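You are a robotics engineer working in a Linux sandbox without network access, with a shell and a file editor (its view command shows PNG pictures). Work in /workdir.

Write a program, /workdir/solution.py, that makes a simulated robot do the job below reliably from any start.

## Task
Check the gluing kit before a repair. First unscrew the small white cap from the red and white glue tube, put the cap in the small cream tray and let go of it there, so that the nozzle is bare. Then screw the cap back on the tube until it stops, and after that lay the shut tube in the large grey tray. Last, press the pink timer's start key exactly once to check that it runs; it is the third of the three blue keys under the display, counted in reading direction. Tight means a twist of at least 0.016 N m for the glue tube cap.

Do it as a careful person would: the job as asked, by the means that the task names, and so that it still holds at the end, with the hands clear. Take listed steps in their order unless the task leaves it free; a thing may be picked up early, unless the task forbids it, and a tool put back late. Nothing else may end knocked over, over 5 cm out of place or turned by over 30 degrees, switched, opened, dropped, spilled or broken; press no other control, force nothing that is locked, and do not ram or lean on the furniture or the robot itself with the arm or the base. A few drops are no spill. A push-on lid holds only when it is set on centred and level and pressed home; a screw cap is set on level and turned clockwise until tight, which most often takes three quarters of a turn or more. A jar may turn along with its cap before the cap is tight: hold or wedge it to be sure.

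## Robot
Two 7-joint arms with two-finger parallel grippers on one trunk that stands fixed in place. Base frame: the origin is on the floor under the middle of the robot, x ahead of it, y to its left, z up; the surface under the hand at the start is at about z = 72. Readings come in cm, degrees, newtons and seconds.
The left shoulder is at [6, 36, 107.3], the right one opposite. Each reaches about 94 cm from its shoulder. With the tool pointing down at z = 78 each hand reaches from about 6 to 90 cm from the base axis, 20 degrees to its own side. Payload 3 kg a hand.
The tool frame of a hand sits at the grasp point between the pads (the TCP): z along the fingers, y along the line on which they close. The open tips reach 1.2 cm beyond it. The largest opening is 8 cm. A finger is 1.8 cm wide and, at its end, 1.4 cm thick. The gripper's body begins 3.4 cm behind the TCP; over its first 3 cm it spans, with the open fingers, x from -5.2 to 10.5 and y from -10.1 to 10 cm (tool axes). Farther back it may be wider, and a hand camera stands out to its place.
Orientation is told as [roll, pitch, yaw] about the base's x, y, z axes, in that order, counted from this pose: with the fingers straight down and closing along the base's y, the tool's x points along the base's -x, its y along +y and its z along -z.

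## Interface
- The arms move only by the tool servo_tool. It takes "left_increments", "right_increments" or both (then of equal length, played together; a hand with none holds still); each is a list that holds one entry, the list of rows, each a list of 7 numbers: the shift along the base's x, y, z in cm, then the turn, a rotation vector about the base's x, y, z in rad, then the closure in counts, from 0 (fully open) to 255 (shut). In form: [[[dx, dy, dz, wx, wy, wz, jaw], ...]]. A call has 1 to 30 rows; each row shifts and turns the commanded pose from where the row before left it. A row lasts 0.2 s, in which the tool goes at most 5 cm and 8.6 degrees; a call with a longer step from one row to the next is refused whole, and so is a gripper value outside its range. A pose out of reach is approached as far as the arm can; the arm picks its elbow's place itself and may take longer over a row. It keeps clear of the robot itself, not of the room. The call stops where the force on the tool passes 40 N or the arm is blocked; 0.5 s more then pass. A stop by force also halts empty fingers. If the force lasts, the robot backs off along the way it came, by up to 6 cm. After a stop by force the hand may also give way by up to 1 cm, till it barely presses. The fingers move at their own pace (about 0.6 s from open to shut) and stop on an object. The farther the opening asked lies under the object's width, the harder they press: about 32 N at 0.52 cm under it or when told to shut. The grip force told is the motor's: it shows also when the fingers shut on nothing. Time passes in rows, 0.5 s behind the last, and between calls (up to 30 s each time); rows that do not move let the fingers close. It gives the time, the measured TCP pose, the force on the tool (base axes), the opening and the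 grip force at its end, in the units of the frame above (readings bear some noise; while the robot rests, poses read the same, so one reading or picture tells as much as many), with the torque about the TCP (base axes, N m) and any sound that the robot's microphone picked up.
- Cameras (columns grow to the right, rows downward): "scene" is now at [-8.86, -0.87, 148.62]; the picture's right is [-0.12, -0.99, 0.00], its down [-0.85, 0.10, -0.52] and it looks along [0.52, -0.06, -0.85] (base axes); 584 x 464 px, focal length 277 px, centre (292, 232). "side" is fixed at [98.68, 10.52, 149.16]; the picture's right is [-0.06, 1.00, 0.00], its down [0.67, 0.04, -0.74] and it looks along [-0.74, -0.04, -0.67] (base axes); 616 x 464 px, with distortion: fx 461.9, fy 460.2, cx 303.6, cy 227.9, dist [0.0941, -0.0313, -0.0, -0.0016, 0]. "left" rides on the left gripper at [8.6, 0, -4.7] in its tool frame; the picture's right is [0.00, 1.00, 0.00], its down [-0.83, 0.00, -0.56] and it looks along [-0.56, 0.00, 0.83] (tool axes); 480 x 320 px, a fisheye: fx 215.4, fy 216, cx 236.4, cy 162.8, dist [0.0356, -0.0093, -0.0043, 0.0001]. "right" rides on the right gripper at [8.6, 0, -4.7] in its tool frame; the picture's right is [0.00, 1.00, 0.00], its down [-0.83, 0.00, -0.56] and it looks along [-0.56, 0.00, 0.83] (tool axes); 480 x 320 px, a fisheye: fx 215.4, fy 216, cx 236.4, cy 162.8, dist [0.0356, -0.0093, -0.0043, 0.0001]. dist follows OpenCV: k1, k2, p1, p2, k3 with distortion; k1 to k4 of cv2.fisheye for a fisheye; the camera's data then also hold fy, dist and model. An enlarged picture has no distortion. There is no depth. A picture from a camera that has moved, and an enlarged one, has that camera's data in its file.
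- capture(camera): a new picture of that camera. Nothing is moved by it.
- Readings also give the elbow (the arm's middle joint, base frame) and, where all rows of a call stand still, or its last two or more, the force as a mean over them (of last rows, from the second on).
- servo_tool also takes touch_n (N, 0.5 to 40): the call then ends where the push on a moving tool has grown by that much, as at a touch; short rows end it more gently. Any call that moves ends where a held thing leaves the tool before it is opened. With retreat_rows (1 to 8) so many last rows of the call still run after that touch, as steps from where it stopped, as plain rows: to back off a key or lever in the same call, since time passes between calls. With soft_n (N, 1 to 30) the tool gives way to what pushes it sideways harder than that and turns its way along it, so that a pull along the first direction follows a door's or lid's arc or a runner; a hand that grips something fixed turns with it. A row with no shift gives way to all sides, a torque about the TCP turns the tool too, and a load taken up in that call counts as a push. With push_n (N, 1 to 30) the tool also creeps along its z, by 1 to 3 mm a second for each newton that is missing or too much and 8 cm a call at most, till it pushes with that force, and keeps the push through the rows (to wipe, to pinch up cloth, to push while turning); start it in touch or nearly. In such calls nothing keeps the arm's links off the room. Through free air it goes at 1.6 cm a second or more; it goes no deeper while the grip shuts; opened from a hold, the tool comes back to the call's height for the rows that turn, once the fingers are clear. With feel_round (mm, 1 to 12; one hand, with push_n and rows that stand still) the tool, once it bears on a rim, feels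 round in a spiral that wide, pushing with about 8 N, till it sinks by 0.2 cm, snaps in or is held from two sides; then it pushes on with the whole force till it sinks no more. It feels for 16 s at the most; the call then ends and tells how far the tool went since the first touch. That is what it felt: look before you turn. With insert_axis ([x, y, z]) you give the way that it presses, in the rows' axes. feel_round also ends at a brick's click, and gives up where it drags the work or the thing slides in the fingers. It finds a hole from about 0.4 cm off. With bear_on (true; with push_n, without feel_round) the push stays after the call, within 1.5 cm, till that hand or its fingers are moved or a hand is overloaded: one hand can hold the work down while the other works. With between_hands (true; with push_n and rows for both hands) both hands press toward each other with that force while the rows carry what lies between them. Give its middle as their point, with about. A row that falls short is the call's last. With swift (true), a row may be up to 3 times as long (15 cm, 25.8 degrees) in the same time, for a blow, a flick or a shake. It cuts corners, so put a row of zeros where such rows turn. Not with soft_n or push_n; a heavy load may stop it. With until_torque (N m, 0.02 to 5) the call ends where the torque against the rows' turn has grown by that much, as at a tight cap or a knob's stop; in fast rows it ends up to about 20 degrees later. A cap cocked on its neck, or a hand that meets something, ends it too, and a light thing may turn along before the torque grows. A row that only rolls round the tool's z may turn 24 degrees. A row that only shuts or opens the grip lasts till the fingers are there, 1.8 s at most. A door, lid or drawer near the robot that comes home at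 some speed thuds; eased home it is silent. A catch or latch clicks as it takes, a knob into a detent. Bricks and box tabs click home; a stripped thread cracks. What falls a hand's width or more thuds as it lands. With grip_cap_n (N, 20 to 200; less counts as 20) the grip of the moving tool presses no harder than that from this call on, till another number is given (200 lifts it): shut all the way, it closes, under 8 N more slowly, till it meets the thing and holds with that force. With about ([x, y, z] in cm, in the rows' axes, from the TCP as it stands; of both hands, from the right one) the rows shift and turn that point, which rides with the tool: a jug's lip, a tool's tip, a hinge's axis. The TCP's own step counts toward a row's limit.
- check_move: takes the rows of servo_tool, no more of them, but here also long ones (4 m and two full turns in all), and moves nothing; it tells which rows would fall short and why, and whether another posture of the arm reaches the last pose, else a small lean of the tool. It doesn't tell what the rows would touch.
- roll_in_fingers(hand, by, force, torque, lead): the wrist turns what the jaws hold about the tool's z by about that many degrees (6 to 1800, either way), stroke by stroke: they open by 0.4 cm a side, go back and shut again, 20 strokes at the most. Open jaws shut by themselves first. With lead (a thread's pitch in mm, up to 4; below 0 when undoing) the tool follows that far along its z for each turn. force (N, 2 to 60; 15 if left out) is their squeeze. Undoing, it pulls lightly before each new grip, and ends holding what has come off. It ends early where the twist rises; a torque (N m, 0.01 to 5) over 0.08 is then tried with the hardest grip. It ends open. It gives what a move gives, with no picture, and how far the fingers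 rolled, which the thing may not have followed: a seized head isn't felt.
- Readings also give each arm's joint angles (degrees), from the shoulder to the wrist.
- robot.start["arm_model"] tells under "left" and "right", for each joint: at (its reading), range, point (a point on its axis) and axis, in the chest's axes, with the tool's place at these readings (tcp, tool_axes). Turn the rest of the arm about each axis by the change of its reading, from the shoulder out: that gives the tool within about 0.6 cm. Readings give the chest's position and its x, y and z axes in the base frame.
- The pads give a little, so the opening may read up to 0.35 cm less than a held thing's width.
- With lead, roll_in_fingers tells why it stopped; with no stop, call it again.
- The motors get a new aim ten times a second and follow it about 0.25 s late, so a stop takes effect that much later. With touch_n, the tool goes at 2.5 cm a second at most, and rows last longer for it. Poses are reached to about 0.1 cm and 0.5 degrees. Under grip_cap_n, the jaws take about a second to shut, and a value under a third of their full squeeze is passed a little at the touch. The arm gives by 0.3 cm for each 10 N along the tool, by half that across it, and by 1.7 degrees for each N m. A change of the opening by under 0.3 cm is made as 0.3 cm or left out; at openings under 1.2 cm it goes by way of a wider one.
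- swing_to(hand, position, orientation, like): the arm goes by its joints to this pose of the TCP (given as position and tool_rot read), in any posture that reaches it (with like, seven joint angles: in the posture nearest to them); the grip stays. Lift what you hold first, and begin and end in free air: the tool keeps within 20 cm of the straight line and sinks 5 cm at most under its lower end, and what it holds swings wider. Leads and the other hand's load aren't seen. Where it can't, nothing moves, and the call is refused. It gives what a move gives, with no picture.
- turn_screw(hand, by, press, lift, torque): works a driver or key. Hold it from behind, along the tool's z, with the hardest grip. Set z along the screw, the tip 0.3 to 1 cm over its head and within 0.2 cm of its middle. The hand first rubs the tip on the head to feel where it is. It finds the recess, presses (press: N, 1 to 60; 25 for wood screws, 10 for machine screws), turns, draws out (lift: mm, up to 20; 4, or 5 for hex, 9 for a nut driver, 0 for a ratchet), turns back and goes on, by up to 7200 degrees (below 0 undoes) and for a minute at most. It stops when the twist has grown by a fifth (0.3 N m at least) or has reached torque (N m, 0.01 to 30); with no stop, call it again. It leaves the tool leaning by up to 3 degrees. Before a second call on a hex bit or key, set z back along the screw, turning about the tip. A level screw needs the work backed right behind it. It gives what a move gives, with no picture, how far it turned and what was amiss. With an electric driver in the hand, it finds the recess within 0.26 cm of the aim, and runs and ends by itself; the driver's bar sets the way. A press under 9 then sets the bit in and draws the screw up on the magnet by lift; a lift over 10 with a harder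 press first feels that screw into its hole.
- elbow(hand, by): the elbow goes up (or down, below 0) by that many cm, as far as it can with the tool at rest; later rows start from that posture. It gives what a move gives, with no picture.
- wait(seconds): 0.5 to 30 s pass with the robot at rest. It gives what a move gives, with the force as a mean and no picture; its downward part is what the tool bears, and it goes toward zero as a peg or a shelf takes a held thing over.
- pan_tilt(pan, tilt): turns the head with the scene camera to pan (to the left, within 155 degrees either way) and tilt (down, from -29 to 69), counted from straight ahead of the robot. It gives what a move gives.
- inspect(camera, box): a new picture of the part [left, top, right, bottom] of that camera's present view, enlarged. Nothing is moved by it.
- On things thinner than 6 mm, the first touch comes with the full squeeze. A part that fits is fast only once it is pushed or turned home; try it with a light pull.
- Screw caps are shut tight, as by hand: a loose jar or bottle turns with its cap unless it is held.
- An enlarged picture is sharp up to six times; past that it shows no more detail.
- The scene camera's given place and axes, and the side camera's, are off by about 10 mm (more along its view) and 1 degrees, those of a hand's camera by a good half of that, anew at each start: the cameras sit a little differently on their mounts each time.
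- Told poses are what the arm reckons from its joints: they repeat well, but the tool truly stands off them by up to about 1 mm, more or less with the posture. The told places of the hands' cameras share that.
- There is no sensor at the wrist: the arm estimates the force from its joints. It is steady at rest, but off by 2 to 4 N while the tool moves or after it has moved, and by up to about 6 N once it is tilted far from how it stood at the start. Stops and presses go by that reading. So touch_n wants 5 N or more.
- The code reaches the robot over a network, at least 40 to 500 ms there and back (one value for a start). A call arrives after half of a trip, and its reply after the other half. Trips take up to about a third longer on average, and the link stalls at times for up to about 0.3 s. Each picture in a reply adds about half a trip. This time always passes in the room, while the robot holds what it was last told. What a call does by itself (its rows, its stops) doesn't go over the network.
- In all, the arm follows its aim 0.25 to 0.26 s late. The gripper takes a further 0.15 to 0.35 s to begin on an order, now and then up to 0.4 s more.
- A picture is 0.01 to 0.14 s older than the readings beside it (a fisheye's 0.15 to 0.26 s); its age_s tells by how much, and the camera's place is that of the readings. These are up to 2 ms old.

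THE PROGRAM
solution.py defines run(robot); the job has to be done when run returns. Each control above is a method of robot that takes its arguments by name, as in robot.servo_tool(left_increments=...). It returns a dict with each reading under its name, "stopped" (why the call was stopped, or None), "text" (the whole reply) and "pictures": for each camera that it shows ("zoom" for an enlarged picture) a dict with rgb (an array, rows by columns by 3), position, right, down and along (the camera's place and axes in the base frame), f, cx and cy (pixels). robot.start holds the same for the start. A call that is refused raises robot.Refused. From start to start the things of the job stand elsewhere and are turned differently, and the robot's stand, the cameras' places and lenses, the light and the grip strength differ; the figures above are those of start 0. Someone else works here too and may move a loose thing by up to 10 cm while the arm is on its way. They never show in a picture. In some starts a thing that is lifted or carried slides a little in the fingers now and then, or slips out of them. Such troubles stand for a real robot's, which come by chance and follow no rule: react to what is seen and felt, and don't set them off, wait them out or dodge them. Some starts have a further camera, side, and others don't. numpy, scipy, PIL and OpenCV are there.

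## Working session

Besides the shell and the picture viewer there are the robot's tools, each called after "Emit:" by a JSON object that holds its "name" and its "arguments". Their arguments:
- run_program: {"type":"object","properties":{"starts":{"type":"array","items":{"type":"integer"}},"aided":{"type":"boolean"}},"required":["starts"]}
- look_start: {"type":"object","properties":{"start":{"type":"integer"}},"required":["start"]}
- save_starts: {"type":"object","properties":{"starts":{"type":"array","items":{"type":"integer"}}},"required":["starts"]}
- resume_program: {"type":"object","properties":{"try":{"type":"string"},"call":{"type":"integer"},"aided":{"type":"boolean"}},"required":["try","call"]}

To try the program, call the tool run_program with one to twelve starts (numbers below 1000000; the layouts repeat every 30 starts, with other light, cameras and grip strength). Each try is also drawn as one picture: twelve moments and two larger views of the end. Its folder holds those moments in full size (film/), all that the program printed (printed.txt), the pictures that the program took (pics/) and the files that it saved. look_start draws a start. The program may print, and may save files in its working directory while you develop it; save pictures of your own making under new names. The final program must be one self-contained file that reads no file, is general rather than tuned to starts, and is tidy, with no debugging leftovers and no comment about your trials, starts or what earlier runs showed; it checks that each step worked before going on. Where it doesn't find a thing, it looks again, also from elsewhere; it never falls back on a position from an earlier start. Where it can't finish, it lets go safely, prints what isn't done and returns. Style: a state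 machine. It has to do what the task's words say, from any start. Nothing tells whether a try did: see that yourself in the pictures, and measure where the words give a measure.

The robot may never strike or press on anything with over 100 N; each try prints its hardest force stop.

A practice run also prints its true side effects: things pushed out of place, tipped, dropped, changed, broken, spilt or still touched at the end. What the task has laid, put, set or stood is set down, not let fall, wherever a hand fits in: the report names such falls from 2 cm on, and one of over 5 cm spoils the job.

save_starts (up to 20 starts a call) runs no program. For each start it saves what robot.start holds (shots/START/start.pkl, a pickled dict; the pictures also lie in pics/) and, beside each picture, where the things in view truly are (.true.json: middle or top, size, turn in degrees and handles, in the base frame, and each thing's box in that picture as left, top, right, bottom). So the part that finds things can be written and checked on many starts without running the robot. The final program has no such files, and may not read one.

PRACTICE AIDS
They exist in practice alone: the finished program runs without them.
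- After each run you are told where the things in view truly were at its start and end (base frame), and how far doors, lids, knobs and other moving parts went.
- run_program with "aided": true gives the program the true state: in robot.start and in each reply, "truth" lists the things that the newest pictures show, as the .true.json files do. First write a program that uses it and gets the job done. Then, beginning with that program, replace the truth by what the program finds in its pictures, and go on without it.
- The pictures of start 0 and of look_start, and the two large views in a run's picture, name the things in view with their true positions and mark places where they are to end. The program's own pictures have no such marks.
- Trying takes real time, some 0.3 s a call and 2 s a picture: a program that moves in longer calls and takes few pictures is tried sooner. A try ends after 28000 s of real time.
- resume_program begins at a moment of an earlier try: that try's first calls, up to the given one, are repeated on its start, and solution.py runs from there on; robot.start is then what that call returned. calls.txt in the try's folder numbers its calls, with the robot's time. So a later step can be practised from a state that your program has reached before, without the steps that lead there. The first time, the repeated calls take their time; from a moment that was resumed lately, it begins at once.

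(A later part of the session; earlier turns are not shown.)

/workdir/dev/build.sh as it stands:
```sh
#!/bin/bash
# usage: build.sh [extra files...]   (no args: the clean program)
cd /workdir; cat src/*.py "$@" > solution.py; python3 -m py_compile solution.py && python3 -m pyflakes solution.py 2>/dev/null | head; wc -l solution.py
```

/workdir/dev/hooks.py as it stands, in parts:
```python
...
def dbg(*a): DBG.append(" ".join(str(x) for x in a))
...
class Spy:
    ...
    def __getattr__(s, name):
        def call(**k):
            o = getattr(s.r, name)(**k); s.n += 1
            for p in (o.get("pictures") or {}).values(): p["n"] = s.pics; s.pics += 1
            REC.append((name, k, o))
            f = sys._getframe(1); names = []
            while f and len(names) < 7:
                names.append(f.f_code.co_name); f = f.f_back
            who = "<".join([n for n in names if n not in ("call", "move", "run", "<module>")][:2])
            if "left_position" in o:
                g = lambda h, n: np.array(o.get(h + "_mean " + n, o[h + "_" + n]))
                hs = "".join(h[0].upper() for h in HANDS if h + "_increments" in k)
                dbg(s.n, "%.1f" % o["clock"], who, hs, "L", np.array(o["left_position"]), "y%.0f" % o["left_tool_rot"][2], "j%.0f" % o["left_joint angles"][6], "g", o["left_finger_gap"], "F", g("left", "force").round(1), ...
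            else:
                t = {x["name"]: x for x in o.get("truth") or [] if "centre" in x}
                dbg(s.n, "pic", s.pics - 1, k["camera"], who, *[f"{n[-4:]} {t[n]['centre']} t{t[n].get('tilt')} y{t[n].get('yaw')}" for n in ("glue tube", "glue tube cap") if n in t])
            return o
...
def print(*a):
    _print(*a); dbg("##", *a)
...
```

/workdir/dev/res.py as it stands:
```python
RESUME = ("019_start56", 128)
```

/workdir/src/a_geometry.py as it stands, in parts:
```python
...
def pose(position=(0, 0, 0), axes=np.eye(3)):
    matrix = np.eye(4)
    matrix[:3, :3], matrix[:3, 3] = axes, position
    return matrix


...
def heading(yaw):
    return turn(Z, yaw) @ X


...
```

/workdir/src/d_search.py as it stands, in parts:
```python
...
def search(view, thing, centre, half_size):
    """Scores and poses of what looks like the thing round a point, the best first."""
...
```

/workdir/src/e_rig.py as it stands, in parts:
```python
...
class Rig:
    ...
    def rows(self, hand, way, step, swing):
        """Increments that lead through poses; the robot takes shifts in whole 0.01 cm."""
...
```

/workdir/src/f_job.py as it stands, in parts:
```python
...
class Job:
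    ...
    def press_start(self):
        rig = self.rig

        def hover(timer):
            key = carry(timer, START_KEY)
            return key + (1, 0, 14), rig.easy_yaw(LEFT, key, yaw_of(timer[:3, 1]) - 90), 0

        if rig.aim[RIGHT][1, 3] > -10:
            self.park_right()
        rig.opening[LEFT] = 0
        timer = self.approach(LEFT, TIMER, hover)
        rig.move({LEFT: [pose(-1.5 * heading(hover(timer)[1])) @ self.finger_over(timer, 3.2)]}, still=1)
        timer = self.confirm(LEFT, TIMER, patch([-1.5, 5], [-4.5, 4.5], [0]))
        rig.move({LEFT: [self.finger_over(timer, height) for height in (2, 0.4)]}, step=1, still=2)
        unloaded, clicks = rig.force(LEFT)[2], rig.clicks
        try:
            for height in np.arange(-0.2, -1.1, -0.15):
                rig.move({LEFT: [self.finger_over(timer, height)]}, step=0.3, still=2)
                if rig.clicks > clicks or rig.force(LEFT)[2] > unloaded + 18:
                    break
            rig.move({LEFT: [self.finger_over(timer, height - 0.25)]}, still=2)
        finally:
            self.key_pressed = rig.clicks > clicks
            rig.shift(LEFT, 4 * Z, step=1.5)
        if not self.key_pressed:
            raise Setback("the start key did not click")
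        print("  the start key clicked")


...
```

```bash
cd /workdir; sed -i 's/height - 0.25)\]}, still=2)/height - 0.15)]}, still=2)/' src/f_job.py; grep -v "^   fit" runs/019_start33/dbg.txt | sed -e 's/{"[a-z]* joints allow[^]]*\]//g' -e 's/ F \[[^]]*\]//g' -e 's/Mz.*//' -e 's/ tube \[.*//' | cut -c1-125 | sed -n 14,135p
```

```text
STATE FETCH_TUBE call 11
## 7 s: FETCH_TUBE
12 14.2 go<approach R L [ 42.05  39.97 100.01] y0 j-4 g 6.44 | R [46.6  8.7 87.4] j-138 g 5.04 
13 pic 6 right look<look_for
14 15.8 go<fetch_tube R L [ 42.04  39.96 100.02] y0 j-4 g 6.44 | R [45.9 10.  77.8] j-138 g 5.04 
15 pic 7 right look<confirm
16 16.6 go<fetch_tube R L [ 42.04  39.95 100.02] y0 j-4 g 6.44 | R [45.9  9.9 76. ] j-138 g 5.04 
17 18.2 go<fetch_tube R L [ 42.05  39.95 100.02] y0 j-4 g 6.44 | R [45.9  9.9 73.3] j-138 g 5.04 
18 19.9 open<grasp R L [ 42.05  39.96 100.01] y0 j-4 g 6.44 | R [45.9  9.9 73.4] j-138 g 2.38 
19 21.3 shift<fetch_tube R L [ 42.05  39.96 100.01] y0 j-4 g 6.44 | R [45.9  9.8 80.4] j-137 g 2.35 
STATE UNSCREW call 19
## 21 s: UNSCREW
20 22.0 shift<rise R L [ 42.06  39.97 100.  ] y0 j-4 g 6.44 | R [45.9  9.8 82.9] j-137 g 2.35 
21 27.2 hold_tube_up<unscrew R L [ 42.06  39.95 100.01] y0 j-4 g 6.44 | R [58.9  6.  88.9] j-148 g 2.35 
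22 pic 8 right look<measure_grip
23 29.8 bring_left_over<unscrew L L [58.79  6.5  97.11] y10 j42 g 2.44 | R [58.9  6.  89. ] j-148 g 2.35 
24 pic 9 left look<sight_tube
25 31.4 spin<sight_tube L L [58.82  6.51 97.12] y-80 j-45 g 2.44 | R [58.9  6.  89. ] j-148 g 2.35 
26 pic 10 left look<sight_tube
27 33.1 spin<sight_tube L L [58.82  6.5  97.12] y-170 j-131 g 2.44 | R [58.9  6.  89. ] j-148 g 2.35 
28 pic 11 left look<sight_tube
29 34.9 grip_cap<unscrew L L [58.69  6.36 93.04] y-173 j-132 g 2.44 | R [58.9  6.  89. ] j-148 g 2.35 
30 36.2 open<grasp L L [58.69  6.37 93.04] y-173 j-132 g 1.15 | R [58.9  6.  89. ] j-148 g 2.35 
31 40.7 spin<unscrew L L [58.72  6.42 93.15] y64 j93 g 1.15 | R [58.9  6.  89. ] j-149 g 2.35 
32 41.9 open<fresh_grip L L [58.73  6.42 93.15] y64 j93 g 2.35 | R [58.9  6.  89. ] j-149 g 2.35 
33 44.8 spin<fresh_grip L L [58.67  6.35 93.19] y-177 j-136 g 2.35 | R [58.9  6.  89. ] j-149 g 2.35 
34 46.2 open<grasp L L [58.69  6.38 93.17] y-176 j-135 g 1.15 | R [58.9  6.  89. ] j-149 g 2.35 
35 50.7 spin<unscrew L L [58.72  6.38 93.29] y64 j93 g 1.15 | R [58.9  6.  89. ] j-149 g 2.35 
36 51.7 open<fresh_grip L L [58.72  6.39 93.29] y64 j93 g 2.35 | R [58.9  6.  89. ] j-149 g 2.35 
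37 54.6 spin<fresh_grip L L [58.76  6.39 93.34] y-177 j-136 g 2.35 | R [58.9  6.  88.9] j-149 g 2.35 
38 56.0 open<grasp L L [58.71  6.42 93.33] y-176 j-136 g 1.12 | R [58.9  6.  89. ] j-149 g 2.35 
39 60.5 spin<unscrew L L [58.68  6.41 93.4 ] y63 j92 g 1.12 | R [58.9  6.  89. ] j-149 g 2.35 
40 61.6 cap_is_caught<unscrew L L [58.67  6.43 93.74] y63 j92 g 1.12 | R [58.9  6.  89. ] j-149 g 2.35 
41 62.8 cap_is_caught<unscrew L L [58.68  6.39 94.01] y63 j92 g 1.12 | R [58.9  6.  89. ] j-149 g 2.35 
42 63.9 unscrew<_run_code L L [58.67  6.43 97.37] y63 j92 g 1.12 | R [58.9  6.  89. ] j-149 g 2.35 
43 65.3 spin<unscrew L L [58.67  6.48 97.39] y10 j40 g 1.12 | R [58.9  6.  89. ] j-149 g 2.35 
44 pic 12 left look<sight_cap_and_neck
45 pic 13 right look<sight_cap_and_neck
##   the cap is off and the nozzle is bare
STATE STOW_CAP call 45
## 65 s: STOW_CAP
46 66.3 shift<rise L L [58.68  6.5  97.52] y10 j40 g 1.12 | R [58.9  6.  89. ] j-149 g 2.35 
47 67.9 go<make_room R L [58.7   6.46 97.51] y10 j40 g 1.12 | R [ 54.9 -14.   89. ] j-158 g 2.35 
48 69.4 go<approach L L [68.51  3.56 83.03] y36 j64 g 1.12 | R [ 54.9 -14.   89. ] j-158 g 2.35 
49 pic 14 left look<look_for
50 pic 15 left look<stow_cap
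51 70.8 stow_cap<_run_code L L [67.28  3.6  77.54] y36 j65 g 1.12 | R [ 54.9 -14.   89. ] j-158 g 2.35 
52 72.7 stow_cap<_run_code L L [67.28  3.67 75.17] y36 j65 g 1.12 | R [ 54.9 -14.   89. ] j-158 g 2.35 
53 73.8 shift<lower_until_borne L L [67.31  3.63 75.01] y36 j65 g 1.12 | R [ 54.9 -14.   89. ] j-158 g 2.35 
54 75.0 shift<lower_until_borne L L [67.28  3.66 74.87] y36 j65 g 1.12 | R [ 54.9 -14.   89. ] j-158 g 2.35 
55 76.1 shift<lower_until_borne L L [67.32  3.63 74.76] y36 j65 g 1.12 | R [ 54.9 -14.   89. ] j-158 g 2.35 
56 77.3 shift<lower_until_borne L L [67.33  3.62 74.76] y36 j65 g 1.12 | R [ 54.9 -14.   89. ] j-158 g 2.35 
57 78.0 shift<stow_cap L L [67.34  3.62 74.76] y36 j65 g 1.12 | R [ 54.9 -14.   89. ] j-158 g 2.35 
58 79.2 open<stow_cap L L [67.34  3.63 74.65] y36 j65 g 2.3 | R [ 54.9 -14.   89. ] j-158 g 2.35 
59 80.3 shift<stow_cap L L [67.3   3.66 78.11] y36 j65 g 2.3 | R [ 54.9 -14.   89. ] j-158 g 2.35 
60 81.3 go<view_cap L L [67.36  3.67 80.56] y36 j65 g 2.3 | R [ 54.9 -14.   89. ] j-158 g 2.35 
61 pic 16 left look<view_cap
62 82.7 spin<view_cap L L [67.36  3.71 80.47] y-24 j12 g 2.3 | R [ 54.9 -14.   89. ] j-158 g 2.35 
63 pic 17 left look<view_cap
64 pic 18 left look<look_for
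##   the cap rests in the cream tray
STATE FETCH_CAP call 64
## 83 s: FETCH_CAP
65 84.2 fetch_cap<_run_code L L [67.2   3.61 77.51] y-23 j13 g 2.3 | R [ 54.9 -14.   89. ] j-158 g 2.35 
66 pic 19 left look<fetch_cap
67 86.2 go<fetch_cap L L [67.22  3.7  74.28] y-23 j13 g 2.3 | R [ 54.9 -14.   89. ] j-158 g 2.35 
68 87.5 open<grasp L L [67.24  3.7  74.28] y-23 j13 g 1.15 | R [ 54.9 -14.   89. ] j-158 g 2.35 
69 88.7 shift<fetch_cap L L [67.21  3.67 78.26] y-23 j12 g 1.15 | R [ 54.9 -14.   89. ] j-158 g 2.35 
STATE SEAT_CAP call 69
## 89 s: SEAT_CAP
70 89.5 shift<rise L L [67.22  3.75 81.  ] y-23 j12 g 1.15 | R [ 54.9 -14.   89. ] j-158 g 2.35 
71 91.1 go<seat_cap L L [58.88  6.03 99.51] y10 j42 g 1.15 | R [ 54.9 -14.   89. ] j-158 g 2.35 
72 93.0 hold_tube_up<seat_cap R L [58.9   6.05 99.48] y10 j42 g 1.15 | R [58.9  6.  89. ] j-149 g 2.35 
73 pic 20 right look<measure_grip
74 94.1 bring_left_over<seat_cap L L [58.8   6.57 96.59] y10 j41 g 1.15 | R [58.9  6.  89. ] j-149 g 2.35 
75 95.8 spin<sight_tube L L [58.82  6.56 96.62] y-80 j-46 g 1.15 | R [58.9  6.  89. ] j-149 g 2.35 
76 pic 21 left look<sight_tube
77 97.5 spin<sight_tube L L [58.81  6.57 96.59] y10 j41 g 1.15 | R [58.9  6.  89. ] j-149 g 2.35 
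78 pic 22 left look<sight_tube
79 pic 23 left look<sight_cap_and_neck
80 pic 24 right look<sight_cap_and_neck
81 100.1 press_over_neck<seat_cap L L [58.53  6.4  94.1 ] y10 j41 g 1.15 | R [58.9  6.  89. ] j-149 g 2.35 
82 101.8 press_over_neck<seat_cap L L [58.52  6.39 93.45] y10 j41 g 1.15 | R [58.9  6.  89. ] j-149 g 2.35 
83 103.0 press_over_neck<seat_cap L L [58.54  6.37 93.32] y10 j41 g 1.12 | R [58.9  6.  88.9] j-149 g 2.35 
STATE TIGHTEN call 83
## 103 s: TIGHTEN
84 109.5 start_thread<tighten L L [58.71  6.33 93.24] y138 j-176 g 1.12 | R [58.9  6.  88.9] j-148 g 2.38 
85 110.3 start_thread<tighten L L [58.72  6.33 93.24] y138 j-176 g 1.12 | R [58.9  6.  88.9] j-148 g 2.38 
86 111.4 cap_is_caught<start_thread L L [58.72  6.31 93.34] y138 j-175 g 1.12 | R [58.9  6.  89. ] j-148 g 2.35 
87 112.6 cap_is_caught<start_thread L L [58.72  6.35 93.51] y138 j-175 g 1.12 | R [58.8  6.1 89.2] j-148 g 2.38 
88 113.3 cap_is_caught<start_thread L L [58.75  6.28 93.24] y138 j-175 g 1.12 | R [58.9  6.  88.9] j-148 g 2.38 
89 114.5 open<start_thread L L [58.72  6.4  93.11] y138 j-175 g 2.32 | R [58.8  6.  89. ] j-149 g 2.38 
90 115.2 start_thread<tighten L L [58.64  6.4  93.26] y138 j-176 g 2.32 | R [58.8  6.  89. ] j-149 g 2.35 
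91 116.0 open<fresh_grip L L [58.64  6.4  93.24] y138 j-176 g 2.32 | R [58.8  6.  89. ] j-149 g 2.35 
92 118.9 spin<fresh_grip L L [58.65  6.44 93.23] y18 j50 g 2.32 | R [58.8  6.  89. ] j-149 g 2.35 
93 120.2 open<grasp L L [58.66  6.45 93.21] y18 j50 g 1.12 | R [58.8  6.  89. ] j-149 g 2.38 
94 125.0 spin<tighten L L [58.66  6.4  93.15] y160 j-156 g 1.12 | R [58.8  6.  89. ] j-149 g 2.38 
95 147.0 roll<tighten  L [58.66  6.38 93.18] y-56 j-21 g 1.93 | R [58.8  6.  89. ] j-149 g 2.35 
96 158.1 roll<tighten  L [58.66  6.39 93.17] y-58 j-23 g 1.96 | R [58.8  6.  89. ] j-149 g 2.35 
##   the cap is at its stop after 532 degrees
97 159.0 open<tighten L L [58.66  6.39 93.17] y-58 j-23 g 2.44 | R [58.8  6.  89. ] j-149 g 2.35 
98 160.3 open<grasp L L [58.66  6.4  93.17] y-58 j-22 g 1.15 | R [58.8  6.  89. ] j-149 g 2.35 
99 161.7 spin<_prove L L [58.65  6.41 93.15] y-71 j-35 g 1.23 | R [58.8  6.  89. ] j-148 g 2.35 
100 163.0 spin<_prove L L [58.66  6.43 93.15] y-84 j-47 g 1.26 | R [58.8  6.  89. ] j-148 g 2.35 
##   PROOF gaps [1.15, 1.23, 1.26]
101 164.0 open<_prove L L [58.66  6.42 93.14] y-84 j-47 g 2.35 | R [58.8  6.  89. ] j-148 g 2.35 
102 165.1 check_cap_home<_prove L L [58.61  6.45 97.32] y-84 j-49 g 2.35 | R [58.8  6.  89. ] j-148 g 2.35 
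103 pic 25 right look<measure_grip
104 166.2 spin<sight_tube L L [58.59  6.41 97.36] y-80 j-45 g 2.35 | R [58.8  6.  89. ] j-148 g 2.35 
105 pic 26 left look<sight_tube
106 167.8 spin<sight_tube L L [58.62  6.41 97.31] y10 j42 g 2.35 | R [58.8  6.  89. ] j-148 g 2.35 
107 pic 27 left look<sight_tube
STATE LAY_TUBE call 107
## 168 s: LAY_TUBE
108 168.8 shift<rise L L [58.65  6.43 99.48] y10 j42 g 2.35 | R [58.8  6.  89. ] j-148 g 2.35 
109 170.9 go<park_left L L [ 58.94  39.99 100.06] y-0 j-5 g 2.35 | R [58.8  6.  89. ] j-148 g 2.35 
110 174.1 right_hand_down<lay_tube R L [ 58.94  39.98 100.06] y0 j-4 g 2.35 | R [59.  6. 89.] j-79 g 2.35 
111 176.4 lay_tube<_run_code R L [ 58.94  40.04 100.04] y0 j-4 g 2.35 | R [ 49.8 -18.   83. ] j-99 g 2.32 
112 pic 28 scene look<seems_unmoved
113 pic 29 right look<measure_grip
114 177.4 go<set_tube_down R L [ 58.94  40.02 100.04] y0 j-4 g 2.35 | R [ 49.8 -18.   83. ] j-99 g 2.32 
115 181.6 go<set_tube_down R L [ 58.93  40.01 100.05] y0 j-4 g 2.35 | R [ 49.8 -18.   74.2] j-100 g 2.32 
```

```bash
cd /workdir; cat > dev/faults.py <<'E'

import os, re
START = int(re.search(r"start(\d+)", os.getcwd()).group(1))
PLANS = {"A": [("STOW_CAP", "go<approach", LEFT, 0.5)], "B": [("SEAT_CAP", "go<seat_cap", LEFT, 0.5)],
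         "C": [("UNSCREW", "hold_tube_up", RIGHT, 0.7)], "D": [("STOW_CAP", "go<make_room", RIGHT, 0.5)],
         "E": [("LAY_TUBE", "lay_tube<", RIGHT, 0.3)], "F": [("SEAT_CAP", "bring_left_over", LEFT, 1.0)],
         "H": [("SEAT_CAP", "shift<rise", LEFT, 0.5)], "I": [("LAY_TUBE", "lay_tube<", RIGHT, 0.9)], "G": []}
TODO = [list(f) for c in CHOICE.get(START, "") for f in PLANS[c]]
NOW = [None]
_snap2 = Job.next_state
def _snap3(self):
    st = _snap2(self); NOW[0] = st.name
    if "G" in CHOICE.get(START, "") and st.name == "FETCH_TUBE" and not hasattr(self, "_g"):
        self._g = 1; rng = np.random.default_rng(START)
        for k in self.where: self.where[k] = pose(9.5 * heading(rng.uniform(0, 360))) @ self.where[k]
    return st
Job.next_state = _snap3
_ga = Spy.__getattr__
def _faulty(s, name):
    call = _ga(s, name)
    if name != "servo_tool": return call
    f = sys._getframe(1); names = []
    while f and len(names) < 7:
        names.append(f.f_code.co_name); f = f.f_back
    who = "<".join([n for n in names if n not in ("call", "move", "run", "<module>")][:2])
    for t in TODO:
        if t[0] == NOW[0] and who.startswith(t[1]):
            TODO.remove(t)
            def drop(**k):
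                key = t[2] + "_increments"; rows = k[key][0]
                call(**{key: [rows[:max(1, int(len(rows) * t[3]))]]})
                call(**{key: [[[0] * 6 + [100.0]]]}); o = dict(call(**{key: [[[0] * 6 + [255.0]]]}))
                o["stopped"] = "injected slip"; print("  INJECTED", t); return o
            return drop
    return call
Spy.__getattr__ = _faulty
E
sed -i 's/not in ("call", "move", "run", "<module>")\]\[:2\])/not in ("call", "move", "run", "<module>", "drop", "_faulty")][:2])/' dev/hooks.py
echo 'CHOICE = {61:"A", 62:"B", 64:"C", 65:"D", 66:"EG", 67:"F"}' > dev/res.py; dev/build.sh dev/hooks.py dev/res.py dev/faults.py
```

```text
1699 solution.py
```

Emit:
{"name": "run_program", "arguments": {"starts": [61,62,64,65,66,67], "aided": true}}

```text
start 61: the program ran to its end; ended at 250 s after 156 calls; force stops 0; side effects: none; picture: runs/022_start61/film.png
truly, at the start (base frame, cm): glue tube middle [48.0, 9.9, 72.8], turned -90.0 degrees; glue tube cap middle [41.8, 9.8, 73.3], turned -90.0 degrees; screw tray top [66.0, 6.6, 72.2], turned 52.0 degrees; scrap tray top [52.0, -34.2, 72.2], turned 89.0 degrees; timer start key middle [60.4, 30.0, 74.3], slid to -0.0 (shut 0.0, open 0.2); timer second key middle [60.4, 32.0, 74.3], slid to -0.0 (shut 0.0, open 0.2); timer minute key middle [60.4, 34.0, 74.3], slid to -0.0 (shut 0.0, open 0.2); pink kitchen timer middle [63.0, 32.0, 74.3], turned -90.0 degrees; scrap tray middle [52.0, -34.2, 74.5], turned 89.0 degrees; screw tray middle [66.0, 6.6, 72.9], turned 52.0 degrees; test lamp cord middle [78.2, 36.9, 74.7]; test lamp plug middle [83.4, 28.0, 76.5], turned -86.0 degrees; soldering iron plug middle [83.8, 23.0, 76.5], turned -86.0 degrees
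truly, at the end (base frame, cm): glue tube middle [51.8, -34.5, 73.1], turned 179.0 degrees; glue tube cap middle [52.0, -28.4, 73.6], turned 12.0 degrees; screw tray top [66.0, 6.6, 72.2], turned 52.0 degrees; scrap tray top [52.0, -34.2, 72.2], turned 89.0 degrees; timer start key middle [60.5, 30.0, 74.3], slid to -0.0 (shut 0.0, open 0.2); timer minute key middle [60.5, 34.0, 74.3], slid to -0.0 (shut 0.0, open 0.2); timer second key middle [60.5, 32.0, 74.3], slid to -0.0 (shut 0.0, open 0.2); pink kitchen timer middle [63.1, 32.0, 74.3], turned -90.0 degrees; scrap tray middle [52.0, -34.2, 74.5], turned 89.0 degrees; test lamp cord middle [78.2, 36.9, 74.7]; test lamp plug middle [83.4, 28.0, 76.5], turned -86.0 degrees; soldering iron plug middle [83.8, 23.0, 76.5], turned -86.0 degrees; test lamp holder middle [82.0, 55.0, 75.1], turned -90.0 degrees; power strip middle [84.1, 19.2, 73.6], turned -86.0 degrees; blue mains tester middle [71.5, -42.6, 72.7], turned -87.0 degrees; screw tray middle [66.0, 6.6, 72.9], turned 52.0 degrees
truly, parts that move: timer start key slides from 0 (shut) to 2 (open) mm: -0 at the start, -0 to 1.5 on the way, -0 at the end; timer second key slides from 0 (shut) to 2 (open) mm: -0 at the start, -0 to -0 on the way, -0 at the end; timer minute key slides from 0 (shut) to 2 (open) mm: -0 at the start, -0 to -0 on the way, -0 at the end; power strip switch turns from 0 (shut) to 24 (open) degrees: -0 at the start, -0 to -0 on the way, -0 at the end; blue notebook cover turns from 0 (shut) to 180 (open) degrees: -0 at the start, -0 to -0 on the way, -0 at the end; yellow notebook cover turns from 0 (shut) to 180 (open) degrees: -0 at the start, -0 to -0 on the way, -0 at the end
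0 s: SURVEY
7 s: FETCH_TUBE
23 s: UNSCREW
  the cap is off and the nozzle is bare
70 s: STOW_CAP
  INJECTED ['STOW_CAP', 'go<approach', 'left', 0.5]
  the left hand lost what it held
82 s: FETCH_CAP
104 s: STOW_CAP
  the cap rests in the cream tray
123 s: FETCH_CAP
130 s: SEAT_CAP
150 s: TIGHTEN
  the cap is at its stop after 531 degrees
213 s: LAY_TUBE
234 s: PRESS_START
  the start key clicked
The job is done.

start 62: the program ran to its end; ended at 260 s after 158 calls; force stops 0; side effects: none; picture: runs/022_start62/film.png
truly, at the start (base frame, cm): glue tube middle [43.0, 14.9, 72.8], turned -90.0 degrees; glue tube cap middle [36.8, 14.8, 73.3], turned -90.0 degrees; screw tray top [62.1, 18.1, 72.4], turned 27.0 degrees; scrap tray top [50.3, -21.4, 72.5], turned 103.0 degrees; timer start key middle [55.4, 35.0, 74.3], slid to -0.0 (shut 0.0, open 0.2); scrap tray middle [50.3, -21.4, 74.7], turned 103.0 degrees; timer second key middle [55.4, 37.0, 74.3], slid to -0.0 (shut 0.0, open 0.2); timer minute key middle [55.4, 39.0, 74.3], slid to -0.0 (shut 0.0, open 0.2); pink kitchen timer middle [58.0, 37.0, 74.3], turned -90.0 degrees; screw tray middle [62.1, 18.1, 73.1], turned 27.0 degrees; blue notebook cover middle [75.5, -21.4, 72.5], turned to -0.0 degrees (shut 0.0, open 180.0); blue notebook middle [75.6, -21.5, 72.2], turned -72.0 degrees; blue mains tester middle [66.5, -37.6, 72.7], turned -87.0 degrees; red-ringed circuit board middle [83.5, -0.1, 72.7], turned -84.0 degrees; power strip switch middle [79.6, 16.8, 75.4], turned to -0.0 degrees (shut 0.0, open 24.0); test lamp cord middle [73.2, 41.9, 74.7]
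truly, at the end (base frame, cm): glue tube middle [50.1, -21.8, 73.3], turned -167.0 degrees; glue tube cap middle [48.8, -15.8, 73.8], turned 13.0 degrees; screw tray top [62.1, 18.1, 72.4], turned 27.0 degrees; scrap tray top [50.3, -21.4, 72.5], turned 103.0 degrees; timer start key middle [55.4, 35.0, 74.3], slid to -0.0 (shut 0.0, open 0.2); timer minute key middle [55.4, 39.0, 74.3], slid to -0.0 (shut 0.0, open 0.2); timer second key middle [55.4, 37.0, 74.3], slid to -0.0 (shut 0.0, open 0.2); pink kitchen timer middle [58.0, 37.0, 74.3], turned -90.0 degrees; test lamp cord middle [73.2, 41.9, 74.7]; scrap tray middle [50.3, -21.4, 74.7], turned 103.0 degrees; test lamp plug middle [78.4, 33.0, 76.5], turned -86.0 degrees; screw tray middle [62.1, 18.1, 73.1], turned 27.0 degrees; soldering iron plug middle [78.8, 28.0, 76.5], turned -86.0 degrees; blue mains tester middle [66.5, -37.6, 72.7], turned -87.0 degrees; power strip middle [79.1, 24.2, 73.6], turned -86.0 degrees; test lamp holder middle [77.0, 60.0, 75.1], turned -90.0 degrees
truly, parts that move: timer start key slides from 0 (shut) to 2 (open) mm: -0 at the start, -0 to 1.5 on the way, -0 at the end; timer second key slides from 0 (shut) to 2 (open) mm: -0 at the start, -0 to -0 on the way, -0 at the end; timer minute key slides from 0 (shut) to 2 (open) mm: -0 at the start, -0 to -0 on the way, -0 at the end; blue notebook cover turns from 0 (shut) to 180 (open) degrees: -0 at the start, -0 to -0 on the way, -0 at the end; power strip switch turns from 0 (shut) to 24 (open) degrees: -0 at the start, -0 to -0 on the way, -0 at the end; yellow notebook cover turns from 0 (shut) to 180 (open) degrees: -0 at the start, -0 to -0 on the way, -0 at the end
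0 s: SURVEY
10 s: FETCH_TUBE
26 s: UNSCREW
  the cap is off and the nozzle is bare
74 s: STOW_CAP
  the cap rests in the cream tray
94 s: FETCH_CAP
101 s: SEAT_CAP
  INJECTED ['SEAT_CAP', 'go<seat_cap', 'left', 0.5]
  the left hand lost what it held
111 s: FETCH_CAP
142 s: SEAT_CAP
159 s: TIGHTEN
  the cap is at its stop after 541 degrees
223 s: LAY_TUBE
243 s: PRESS_START
  the start key clicked
The job is done.

start 64: the program ran to its end; ended at 246 s after 150 calls; force stops 0; side effects: none; picture: runs/022_start64/film.png
truly, at the start (base frame, cm): glue tube middle [53.0, 4.9, 72.8], turned -90.0 degrees; glue tube cap middle [46.8, 4.8, 73.3], turned -90.0 degrees; screw tray top [68.3, 5.0, 72.2], turned -172.0 degrees; scrap tray top [62.0, -40.0, 72.5], turned -93.0 degrees; timer start key middle [65.4, 25.0, 74.3], slid to -0.0 (shut 0.0, open 0.2); timer second key middle [65.4, 27.0, 74.3], slid to -0.0 (shut 0.0, open 0.2); timer minute key middle [65.4, 29.0, 74.3], slid to -0.0 (shut 0.0, open 0.2); scrap tray middle [61.9, -40.0, 74.7], turned -93.0 degrees; pink kitchen timer middle [68.0, 27.0, 74.3], turned -90.0 degrees; test lamp cord middle [83.2, 31.9, 74.7]; blue mains tester middle [76.5, -47.6, 72.7], turned -87.0 degrees; blue notebook cover middle [85.5, -31.4, 72.5], turned to -0.0 degrees (shut 0.0, open 180.0); blue notebook middle [85.6, -31.5, 72.2], turned -72.0 degrees; test lamp plug middle [88.4, 23.0, 76.5], turned -86.0 degrees; screw tray middle [68.3, 5.0, 72.9], turned -172.0 degrees; soldering iron plug middle [88.8, 18.0, 76.5], turned -86.0 degrees
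truly, at the end (base frame, cm): glue tube middle [60.9, -41.4, 73.3], turned 176.0 degrees; glue tube cap middle [61.2, -35.3, 73.8], turned -4.0 degrees; screw tray top [68.3, 5.0, 72.2], turned -172.0 degrees; scrap tray top [62.0, -40.0, 72.5], turned -93.0 degrees; timer start key middle [65.4, 25.0, 74.3], slid to -0.0 (shut 0.0, open 0.2); timer minute key middle [65.4, 29.0, 74.3], slid to -0.0 (shut 0.0, open 0.2); timer second key middle [65.4, 27.0, 74.3], slid to -0.0 (shut 0.0, open 0.2); pink kitchen timer middle [68.0, 27.0, 74.3], turned -90.0 degrees; test lamp cord middle [83.2, 31.9, 74.7]; test lamp holder middle [87.0, 50.0, 75.1], turned -90.0 degrees; scrap tray middle [61.9, -40.0, 74.7], turned -93.0 degrees; test lamp plug middle [88.4, 23.0, 76.5], turned -86.0 degrees; soldering iron plug middle [88.8, 18.0, 76.5], turned -86.0 degrees; screw tray middle [68.3, 5.0, 72.9], turned -172.0 degrees; power strip middle [89.1, 14.2, 73.6], turned -86.0 degrees
truly, parts that move: timer start key slides from 0 (shut) to 2 (open) mm: -0 at the start, -0 to 1.5 on the way, -0 at the end; timer second key slides from 0 (shut) to 2 (open) mm: -0 at the start, -0 to -0 on the way, -0 at the end; timer minute key slides from 0 (shut) to 2 (open) mm: -0 at the start, -0 to -0 on the way, -0 at the end; blue notebook cover turns from 0 (shut) to 180 (open) degrees: -0 at the start, -0 to -0 on the way, -0 at the end; power strip switch turns from 0 (shut) to 24 (open) degrees: -0 at the start, -0 to -0 on the way, -0 at the end; yellow notebook cover turns from 0 (shut) to 180 (open) degrees: -0 at the start, -0 to -0 on the way, -0 at the end
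0 s: SURVEY
8 s: FETCH_TUBE
22 s: UNSCREW
  INJECTED ['UNSCREW', 'hold_tube_up', 'right', 0.7]
  the right hand lost what it held
33 s: FETCH_TUBE
60 s: UNSCREW
  the cap is off and the nozzle is bare
106 s: STOW_CAP
  the cap rests in the cream tray
127 s: FETCH_CAP
133 s: SEAT_CAP
152 s: TIGHTEN
  the cap is at its stop after 531 degrees
212 s: LAY_TUBE
230 s: PRESS_START
  the start key clicked
The job is done.

start 65: the program ran to its end; ended at 210 s after 133 calls; force stops 0; side effects: glue tube was dropped, not set down; glue tube was let fall 14 cm into its place; picture: runs/022_start65/film.png
truly, at the start (base frame, cm): glue tube middle [53.0, 9.9, 72.8], turned -90.0 degrees; glue tube cap middle [46.8, 9.8, 73.3], turned -90.0 degrees; screw tray top [67.7, -1.7, 72.2], turned -109.0 degrees; scrap tray top [60.8, -27.1, 72.5], turned 76.0 degrees; timer start key middle [65.4, 30.0, 74.3], slid to -0.0 (shut 0.0, open 0.2); timer minute key middle [65.4, 34.0, 74.3], slid to -0.0 (shut 0.0, open 0.2); timer second key middle [65.4, 32.0, 74.3], slid to -0.0 (shut 0.0, open 0.2); pink kitchen timer middle [68.0, 32.0, 74.3], turned -90.0 degrees; scrap tray middle [60.7, -27.1, 74.7], turned 76.0 degrees; screw tray middle [67.7, -1.7, 72.9], turned -109.0 degrees; test lamp cord middle [83.2, 36.9, 74.7]; test lamp plug middle [88.4, 28.0, 76.5], turned -86.0 degrees; soldering iron plug middle [88.8, 23.0, 76.5], turned -86.0 degrees
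truly, at the end (base frame, cm): glue tube middle [61.3, -1.5, 72.8], turned 170.0 degrees; glue tube cap middle [68.0, -1.7, 73.9], turned 132.0 degrees; screw tray top [68.0, -1.6, 72.2], turned -108.0 degrees; scrap tray top [60.8, -27.1, 72.5], turned 76.0 degrees; timer start key middle [65.4, 30.0, 74.3], slid to -0.0 (shut 0.0, open 0.2); timer minute key middle [65.4, 34.0, 74.3], slid to -0.0 (shut 0.0, open 0.2); timer second key middle [65.4, 32.0, 74.3], slid to -0.0 (shut 0.0, open 0.2); pink kitchen timer middle [68.0, 32.0, 74.3], turned -90.0 degrees; test lamp cord middle [83.2, 36.9, 74.7]; test lamp plug middle [88.4, 28.0, 76.5], turned -86.0 degrees; scrap tray middle [60.7, -27.1, 74.7], turned 76.0 degrees; soldering iron plug middle [88.8, 23.0, 76.5], turned -86.0 degrees; test lamp holder middle [87.0, 55.0, 75.1], turned -90.0 degrees; power strip middle [89.1, 19.2, 73.6], turned -86.0 degrees
truly, parts that move: timer start key slides from 0 (shut) to 2 (open) mm: -0 at the start, -0 to -0 on the way, -0 at the end; timer minute key slides from 0 (shut) to 2 (open) mm: -0 at the start, -0 to -0 on the way, -0 at the end; timer second key slides from 0 (shut) to 2 (open) mm: -0 at the start, -0 to -0 on the way, -0 at the end; power strip switch turns from 0 (shut) to 24 (open) degrees: -0 at the start, -0 to -0 on the way, -0 at the end; blue notebook cover turns from 0 (shut) to 180 (open) degrees: -0 at the start, -0 to -0 on the way, -0 at the end
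0 s: SURVEY
10 s: FETCH_TUBE
28 s: UNSCREW
  the cap is off and the nozzle is bare
79 s: STOW_CAP
  INJECTED ['STOW_CAP', 'go<make_room', 'right', 0.5]
  the right hand lost what it held
90 s: FETCH_TUBE
  the fingers missed the tube
114 s: FETCH_TUBE
  the fingers missed the tube
129 s: FETCH_TUBE
  the fingers missed the tube
143 s: FETCH_TUBE
  the fingers missed the tube
158 s: FETCH_TUBE
  the fingers missed the tube
  the cap rests in the cream tray
Not done: putting the cap in the cream tray; screwing the cap back on; laying the shut tube in the grey tray; pressing the timer's start key

start 66: the program ran to its end; ended at 286 s after 163 calls; force stops 0; side effects: none; picture: runs/022_start66/film.png
truly, at the start (base frame, cm): glue tube middle [43.0, 4.9, 72.8], turned -90.0 degrees; glue tube cap middle [36.8, 4.8, 73.3], turned -90.0 degrees; screw tray top [43.0, -14.5, 72.2], turned -21.0 degrees; scrap tray top [48.4, -39.2, 72.4], turned -168.0 degrees; timer start key middle [55.4, 25.0, 74.3], slid to -0.0 (shut 0.0, open 0.2); pink kitchen timer middle [58.0, 27.0, 74.3], turned -90.0 degrees; timer second key middle [55.4, 27.0, 74.3], slid to -0.0 (shut 0.0, open 0.2); timer minute key middle [55.4, 29.0, 74.3], slid to -0.0 (shut 0.0, open 0.2); test lamp cord middle [73.2, 31.9, 74.7]; test lamp plug middle [78.4, 23.0, 76.5], turned -86.0 degrees; scrap tray middle [48.4, -39.2, 74.7], turned -168.0 degrees; soldering iron plug middle [78.8, 18.0, 76.5], turned -86.0 degrees; blue mains tester middle [66.5, -47.6, 72.7], turned -87.0 degrees; blue notebook cover middle [75.5, -31.4, 72.5], turned to -0.0 degrees (shut 0.0, open 180.0); blue notebook middle [75.6, -31.5, 72.2], turned -72.0 degrees; power strip middle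 [79.1, 14.2, 73.6], turned -86.0 degrees
truly, at the end (base frame, cm): glue tube middle [48.4, -39.4, 73.3], turned 103.0 degrees; glue tube cap middle [54.4, -38.1, 73.9], turned -77.0 degrees; screw tray top [43.0, -14.5, 72.2], turned -21.0 degrees; scrap tray top [48.4, -39.2, 72.4], turned -168.0 degrees; timer start key middle [55.4, 25.0, 74.3], slid to -0.0 (shut 0.0, open 0.2); timer minute key middle [55.4, 29.0, 74.3], slid to -0.0 (shut 0.0, open 0.2); timer second key middle [55.4, 27.0, 74.3], slid to -0.0 (shut 0.0, open 0.2); pink kitchen timer middle [58.0, 27.0, 74.3], turned -90.0 degrees; scrap tray middle [48.4, -39.2, 74.7], turned -168.0 degrees; test lamp cord middle [73.2, 31.9, 74.7]; screw tray middle [43.0, -14.5, 72.9], turned -21.0 degrees; test lamp holder middle [77.0, 50.0, 75.1], turned -90.0 degrees; test lamp plug middle [78.4, 23.0, 76.5], turned -86.0 degrees; soldering iron plug middle [78.8, 18.0, 76.5], turned -86.0 degrees; blue mains tester middle [66.5, -47.6, 72.7], turned -87.0 degrees; power strip middle [79.1, 14.2, 73.6], turned -86.0 degrees
truly, parts that move: timer start key slides from 0 (shut) to 2 (open) mm: -0 at the start, -0 to 1.5 on the way, -0 at the end; timer second key slides from 0 (shut) to 2 (open) mm: -0 at the start, -0 to -0 on the way, -0 at the end; timer minute key slides from 0 (shut) to 2 (open) mm: -0 at the start, -0 to -0 on the way, -0 at the end; blue notebook cover turns from 0 (shut) to 180 (open) degrees: -0 at the start, -0 to -0 on the way, -0 at the end; power strip switch turns from 0 (shut) to 24 (open) degrees: -0 at the start, -0 to -0 on the way, -0 at the end; yellow notebook cover turns from 0 (shut) to 180 (open) degrees: -0 at the start, -0 to -0 on the way, -0 at the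 end
0 s: SURVEY
10 s: FETCH_TUBE
29 s: UNSCREW
  the cap is off and the nozzle is bare
78 s: STOW_CAP
  the cap rests in the cream tray
113 s: FETCH_CAP
120 s: SEAT_CAP
141 s: TIGHTEN
  the cap is at its stop after 541 degrees
205 s: LAY_TUBE
  INJECTED ['LAY_TUBE', 'lay_tube<', 'right', 0.3]
  the right hand lost what it held
222 s: FETCH_TUBE
245 s: LAY_TUBE
263 s: PRESS_START
  the start key clicked
The job is done.

start 67: the program ran to its end; ended at 207 s after 132 calls; force stops 0; side effects: none; picture: runs/022_start67/film.png
truly, at the start (base frame, cm): glue tube middle [48.0, 9.9, 72.8], turned -90.0 degrees; glue tube cap middle [41.8, 9.8, 73.3], turned -90.0 degrees; screw tray top [67.8, 20.3, 72.2], turned 88.0 degrees; scrap tray top [50.2, -29.7, 72.2], turned 89.0 degrees; timer start key middle [60.4, 30.0, 74.3], slid to -0.0 (shut 0.0, open 0.2); timer minute key middle [60.4, 34.0, 74.3], slid to -0.0 (shut 0.0, open 0.2); timer second key middle [60.4, 32.0, 74.3], slid to -0.0 (shut 0.0, open 0.2); pink kitchen timer middle [63.0, 32.0, 74.3], turned -90.0 degrees; test lamp cord middle [78.2, 36.9, 74.7]; screw tray middle [67.8, 20.3, 72.9], turned 88.0 degrees; test lamp plug middle [83.4, 28.0, 76.5], turned -86.0 degrees; scrap tray middle [50.2, -29.7, 74.5], turned 89.0 degrees; soldering iron plug middle [83.8, 23.0, 76.5], turned -86.0 degrees; test lamp holder middle [82.0, 55.0, 75.1], turned -90.0 degrees; power strip middle [84.1, 19.2, 73.6], turned -86.0 degrees
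truly, at the end (base frame, cm): glue tube middle [50.6, -30.1, 73.1], turned 176.0 degrees; glue tube cap middle [51.1, -24.0, 73.6], turned -3.0 degrees; screw tray top [67.8, 20.3, 72.2], turned 88.0 degrees; scrap tray top [50.2, -29.7, 72.2], turned 89.0 degrees; timer start key middle [60.5, 30.0, 74.3], slid to -0.0 (shut 0.0, open 0.2); timer minute key middle [60.5, 34.0, 74.3], slid to -0.0 (shut 0.0, open 0.2); timer second key middle [60.5, 32.0, 74.3], slid to -0.0 (shut 0.0, open 0.2); pink kitchen timer middle [63.0, 32.0, 74.3], turned -90.0 degrees; scrap tray middle [50.2, -29.7, 74.5], turned 89.0 degrees; test lamp cord middle [78.2, 36.9, 74.7]; screw tray middle [67.8, 20.3, 72.9], turned 88.0 degrees; test lamp plug middle [83.4, 28.0, 76.5], turned -86.0 degrees; soldering iron plug middle [83.8, 23.0, 76.5], turned -86.0 degrees; test lamp holder middle [82.0, 55.0, 75.1], turned -90.0 degrees; power strip middle [84.1, 19.2, 73.6], turned -86.0 degrees; blue mains tester middle [71.5, -42.6, 72.7], turned -87.0 degrees
truly, parts that move: timer start key slides from 0 (shut) to 2 (open) mm: -0 at the start, -0 to 1.5 on the way, -0 at the end; timer minute key slides from 0 (shut) to 2 (open) mm: -0 at the start, -0 to -0 on the way, -0 at the end; timer second key slides from 0 (shut) to 2 (open) mm: -0 at the start, -0 to -0 on the way, -0 at the end; power strip switch turns from 0 (shut) to 24 (open) degrees: -0 at the start, -0 to -0 on the way, -0 at the end; blue notebook cover turns from 0 (shut) to 180 (open) degrees: -0 at the start, -0 to -0 on the way, -0 at the end; yellow notebook cover turns from 0 (shut) to 180 (open) degrees: -0 at the start, -0 to -0 on the way, -0 at the end
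0 s: SURVEY
7 s: FETCH_TUBE
21 s: UNSCREW
  the cap is off and the nozzle is bare
66 s: STOW_CAP
  the cap rests in the cream tray
86 s: FETCH_CAP
92 s: SEAT_CAP
  INJECTED ['SEAT_CAP', 'bring_left_over', 'left', 1.0]
  the left hand lost what it held
102 s: TIGHTEN
  the cap is at its stop after 531 degrees
173 s: LAY_TUBE
191 s: PRESS_START
  the start key clicked
The job is done.
```

```bash
cd /workdir; cat > dev/d.sh <<'E'
#!/bin/bash
# d.sh RUN fromregex N : compact dbg
awk -v p="$2" '$0~p{f=1} f' /workdir/runs/$1/dbg.txt | sed -e 's/ Mz [-0-9.]*//' -e 's/<_run_code//' | head -${3:-40} | cut -c1-${4:-170}
E
chmod +x dev/d.sh; dev/d.sh 022_start65 INJECTED 32 | sed -e 's/ L \[[^|]*|/ |/'
```

```text
##   INJECTED ['STOW_CAP', 'go<make_room', 'right', 0.5]
50 87.5 go<make_room  | R [61.4 -6.6 88.9] j-150 g 0.0 F [-2.  -1.9 -0. ]  
##   the right hand lost what it held
51 89.8 note  | R [61.4 -6.6 88.9] j-150 g 0.0 F [-2.  -1.9  0. ]  
STATE FETCH_TUBE call 51
## 90 s: FETCH_TUBE
52 90.8 shift<rise L | R [61.4 -6.6 88.9] j-150 g 0.0 F [-2.9 -2.4 -0.2]  
53 93.2 go<park_left L | R [61.4 -6.6 88.9] j-150 g 0.0 F [-0.7 -1.8  1.9]  
54 97.2 right_hand_down<fetch_tube R | R [63.9  5.9 89. ] j-80 g 0.0 F [-0.2 -2.  -2. ]  
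55 98.6 shift<rise R | R [63.8  5.9 96. ] j-79 g 4.97 F [-1.4 -1.7 -1.5]  
56 pic 14 scene look<find_on_table tube [61.3, -1.5, 72.8] t85 y170.0  cap [63.9, 39.9, 99.8] t0 y120.0
   fit 13 refine<spot_in pics [14] v [ 0.01  0.13  0.12 -0.12  0.2  -0.55] sh [0.71]
57 101.8 go<approach R | R [62.2 -0.5 87.5] j-60 g 4.97 F [ 0.7 -3.  -0.6]  
58 pic 15 right look<look_for tube [61.3, -1.5, 72.8] t85 y170.0  cap [63.9, 39.9, 99.9] t0 y120.0
   fit 14 refine<spot_in pics [15] v [-0.21 -0.07 -0.05  1.    0.94 -0.47] sh [0.84]
59 104.1 go<fetch_tube R | R [61.6  0.4 78. ] j-64 g 4.97 F [-0.9 -1.   0. ]  
60 pic 16 right look<confirm tube [61.3, -1.5, 72.8] t85 y170.0  cap [63.9, 39.9, 99.9] t0 y120.0
   fit 15 refine<confirm pics [16] v [ 0.02 -0.05 -0.05  0.   -0.69 -0.98] sh [0.86]
61 105.6 go<fetch_tube R | R [61.6  0.3 76. ] j-64 g 4.97 F [ 0.9 -2.3  0.7]  
62 107.2 go<fetch_tube R | R [61.7  0.3 75.1] j-64 g 4.97 F [ 1.7 -2.6 -1. ] stopped in row 4 (right hand): the
63 108.6 go<fetch_tube  | R [61.6  0.3 75.1] j-64 g 4.97 F [ 2.  -1.3 -1. ]  
64 109.6 shift<fetch_tube R | R [61.6  0.3 75.3] j-64 g 4.97 F [ 0.5 -1.3 -1.4]  
65 112.2 open<grasp R | R [61.6  0.3 75.3] j-64 g 0.0 F [ 0.4 -1.2 -1.2]  
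66 113.8 open<fetch_tube R | R [61.6  0.3 75.3] j-64 g 5.04 F [ 0.4 -1.2 -1.2]  
##   the fingers missed the tube
STATE FETCH_TUBE call 66
## 114 s: FETCH_TUBE
67 115.6 shift<rise R | R [61.5  0.3 88.9] j-59 g 5.04 F [-1.5 -1.6 -2.6]  
68 116.9 go<approach R | R [61.6  0.3 87.3] j-60 g 5.04 F [-0.3 -1.8 -0.5]  
69 pic 17 right look<look_for tube [61.3, -1.5, 72.8] t85 y170.0  cap [63.9, 39.9, 99.8] t0 y120.0
   fit 16 refine<spot_in pics [17] v [-0.13 -0.05  0.05  0.97  0.9  -0.47] sh [0.82]
70 119.1 go<fetch_tube R | R [61.6  0.4 77.9] j-63 g 5.04 F [ 1.2 -0.5 -0.6]  
```

```bash
cd /workdir; python3 dev/rv.py 022_start65 fit 14 15
```

```text
(no output)
```

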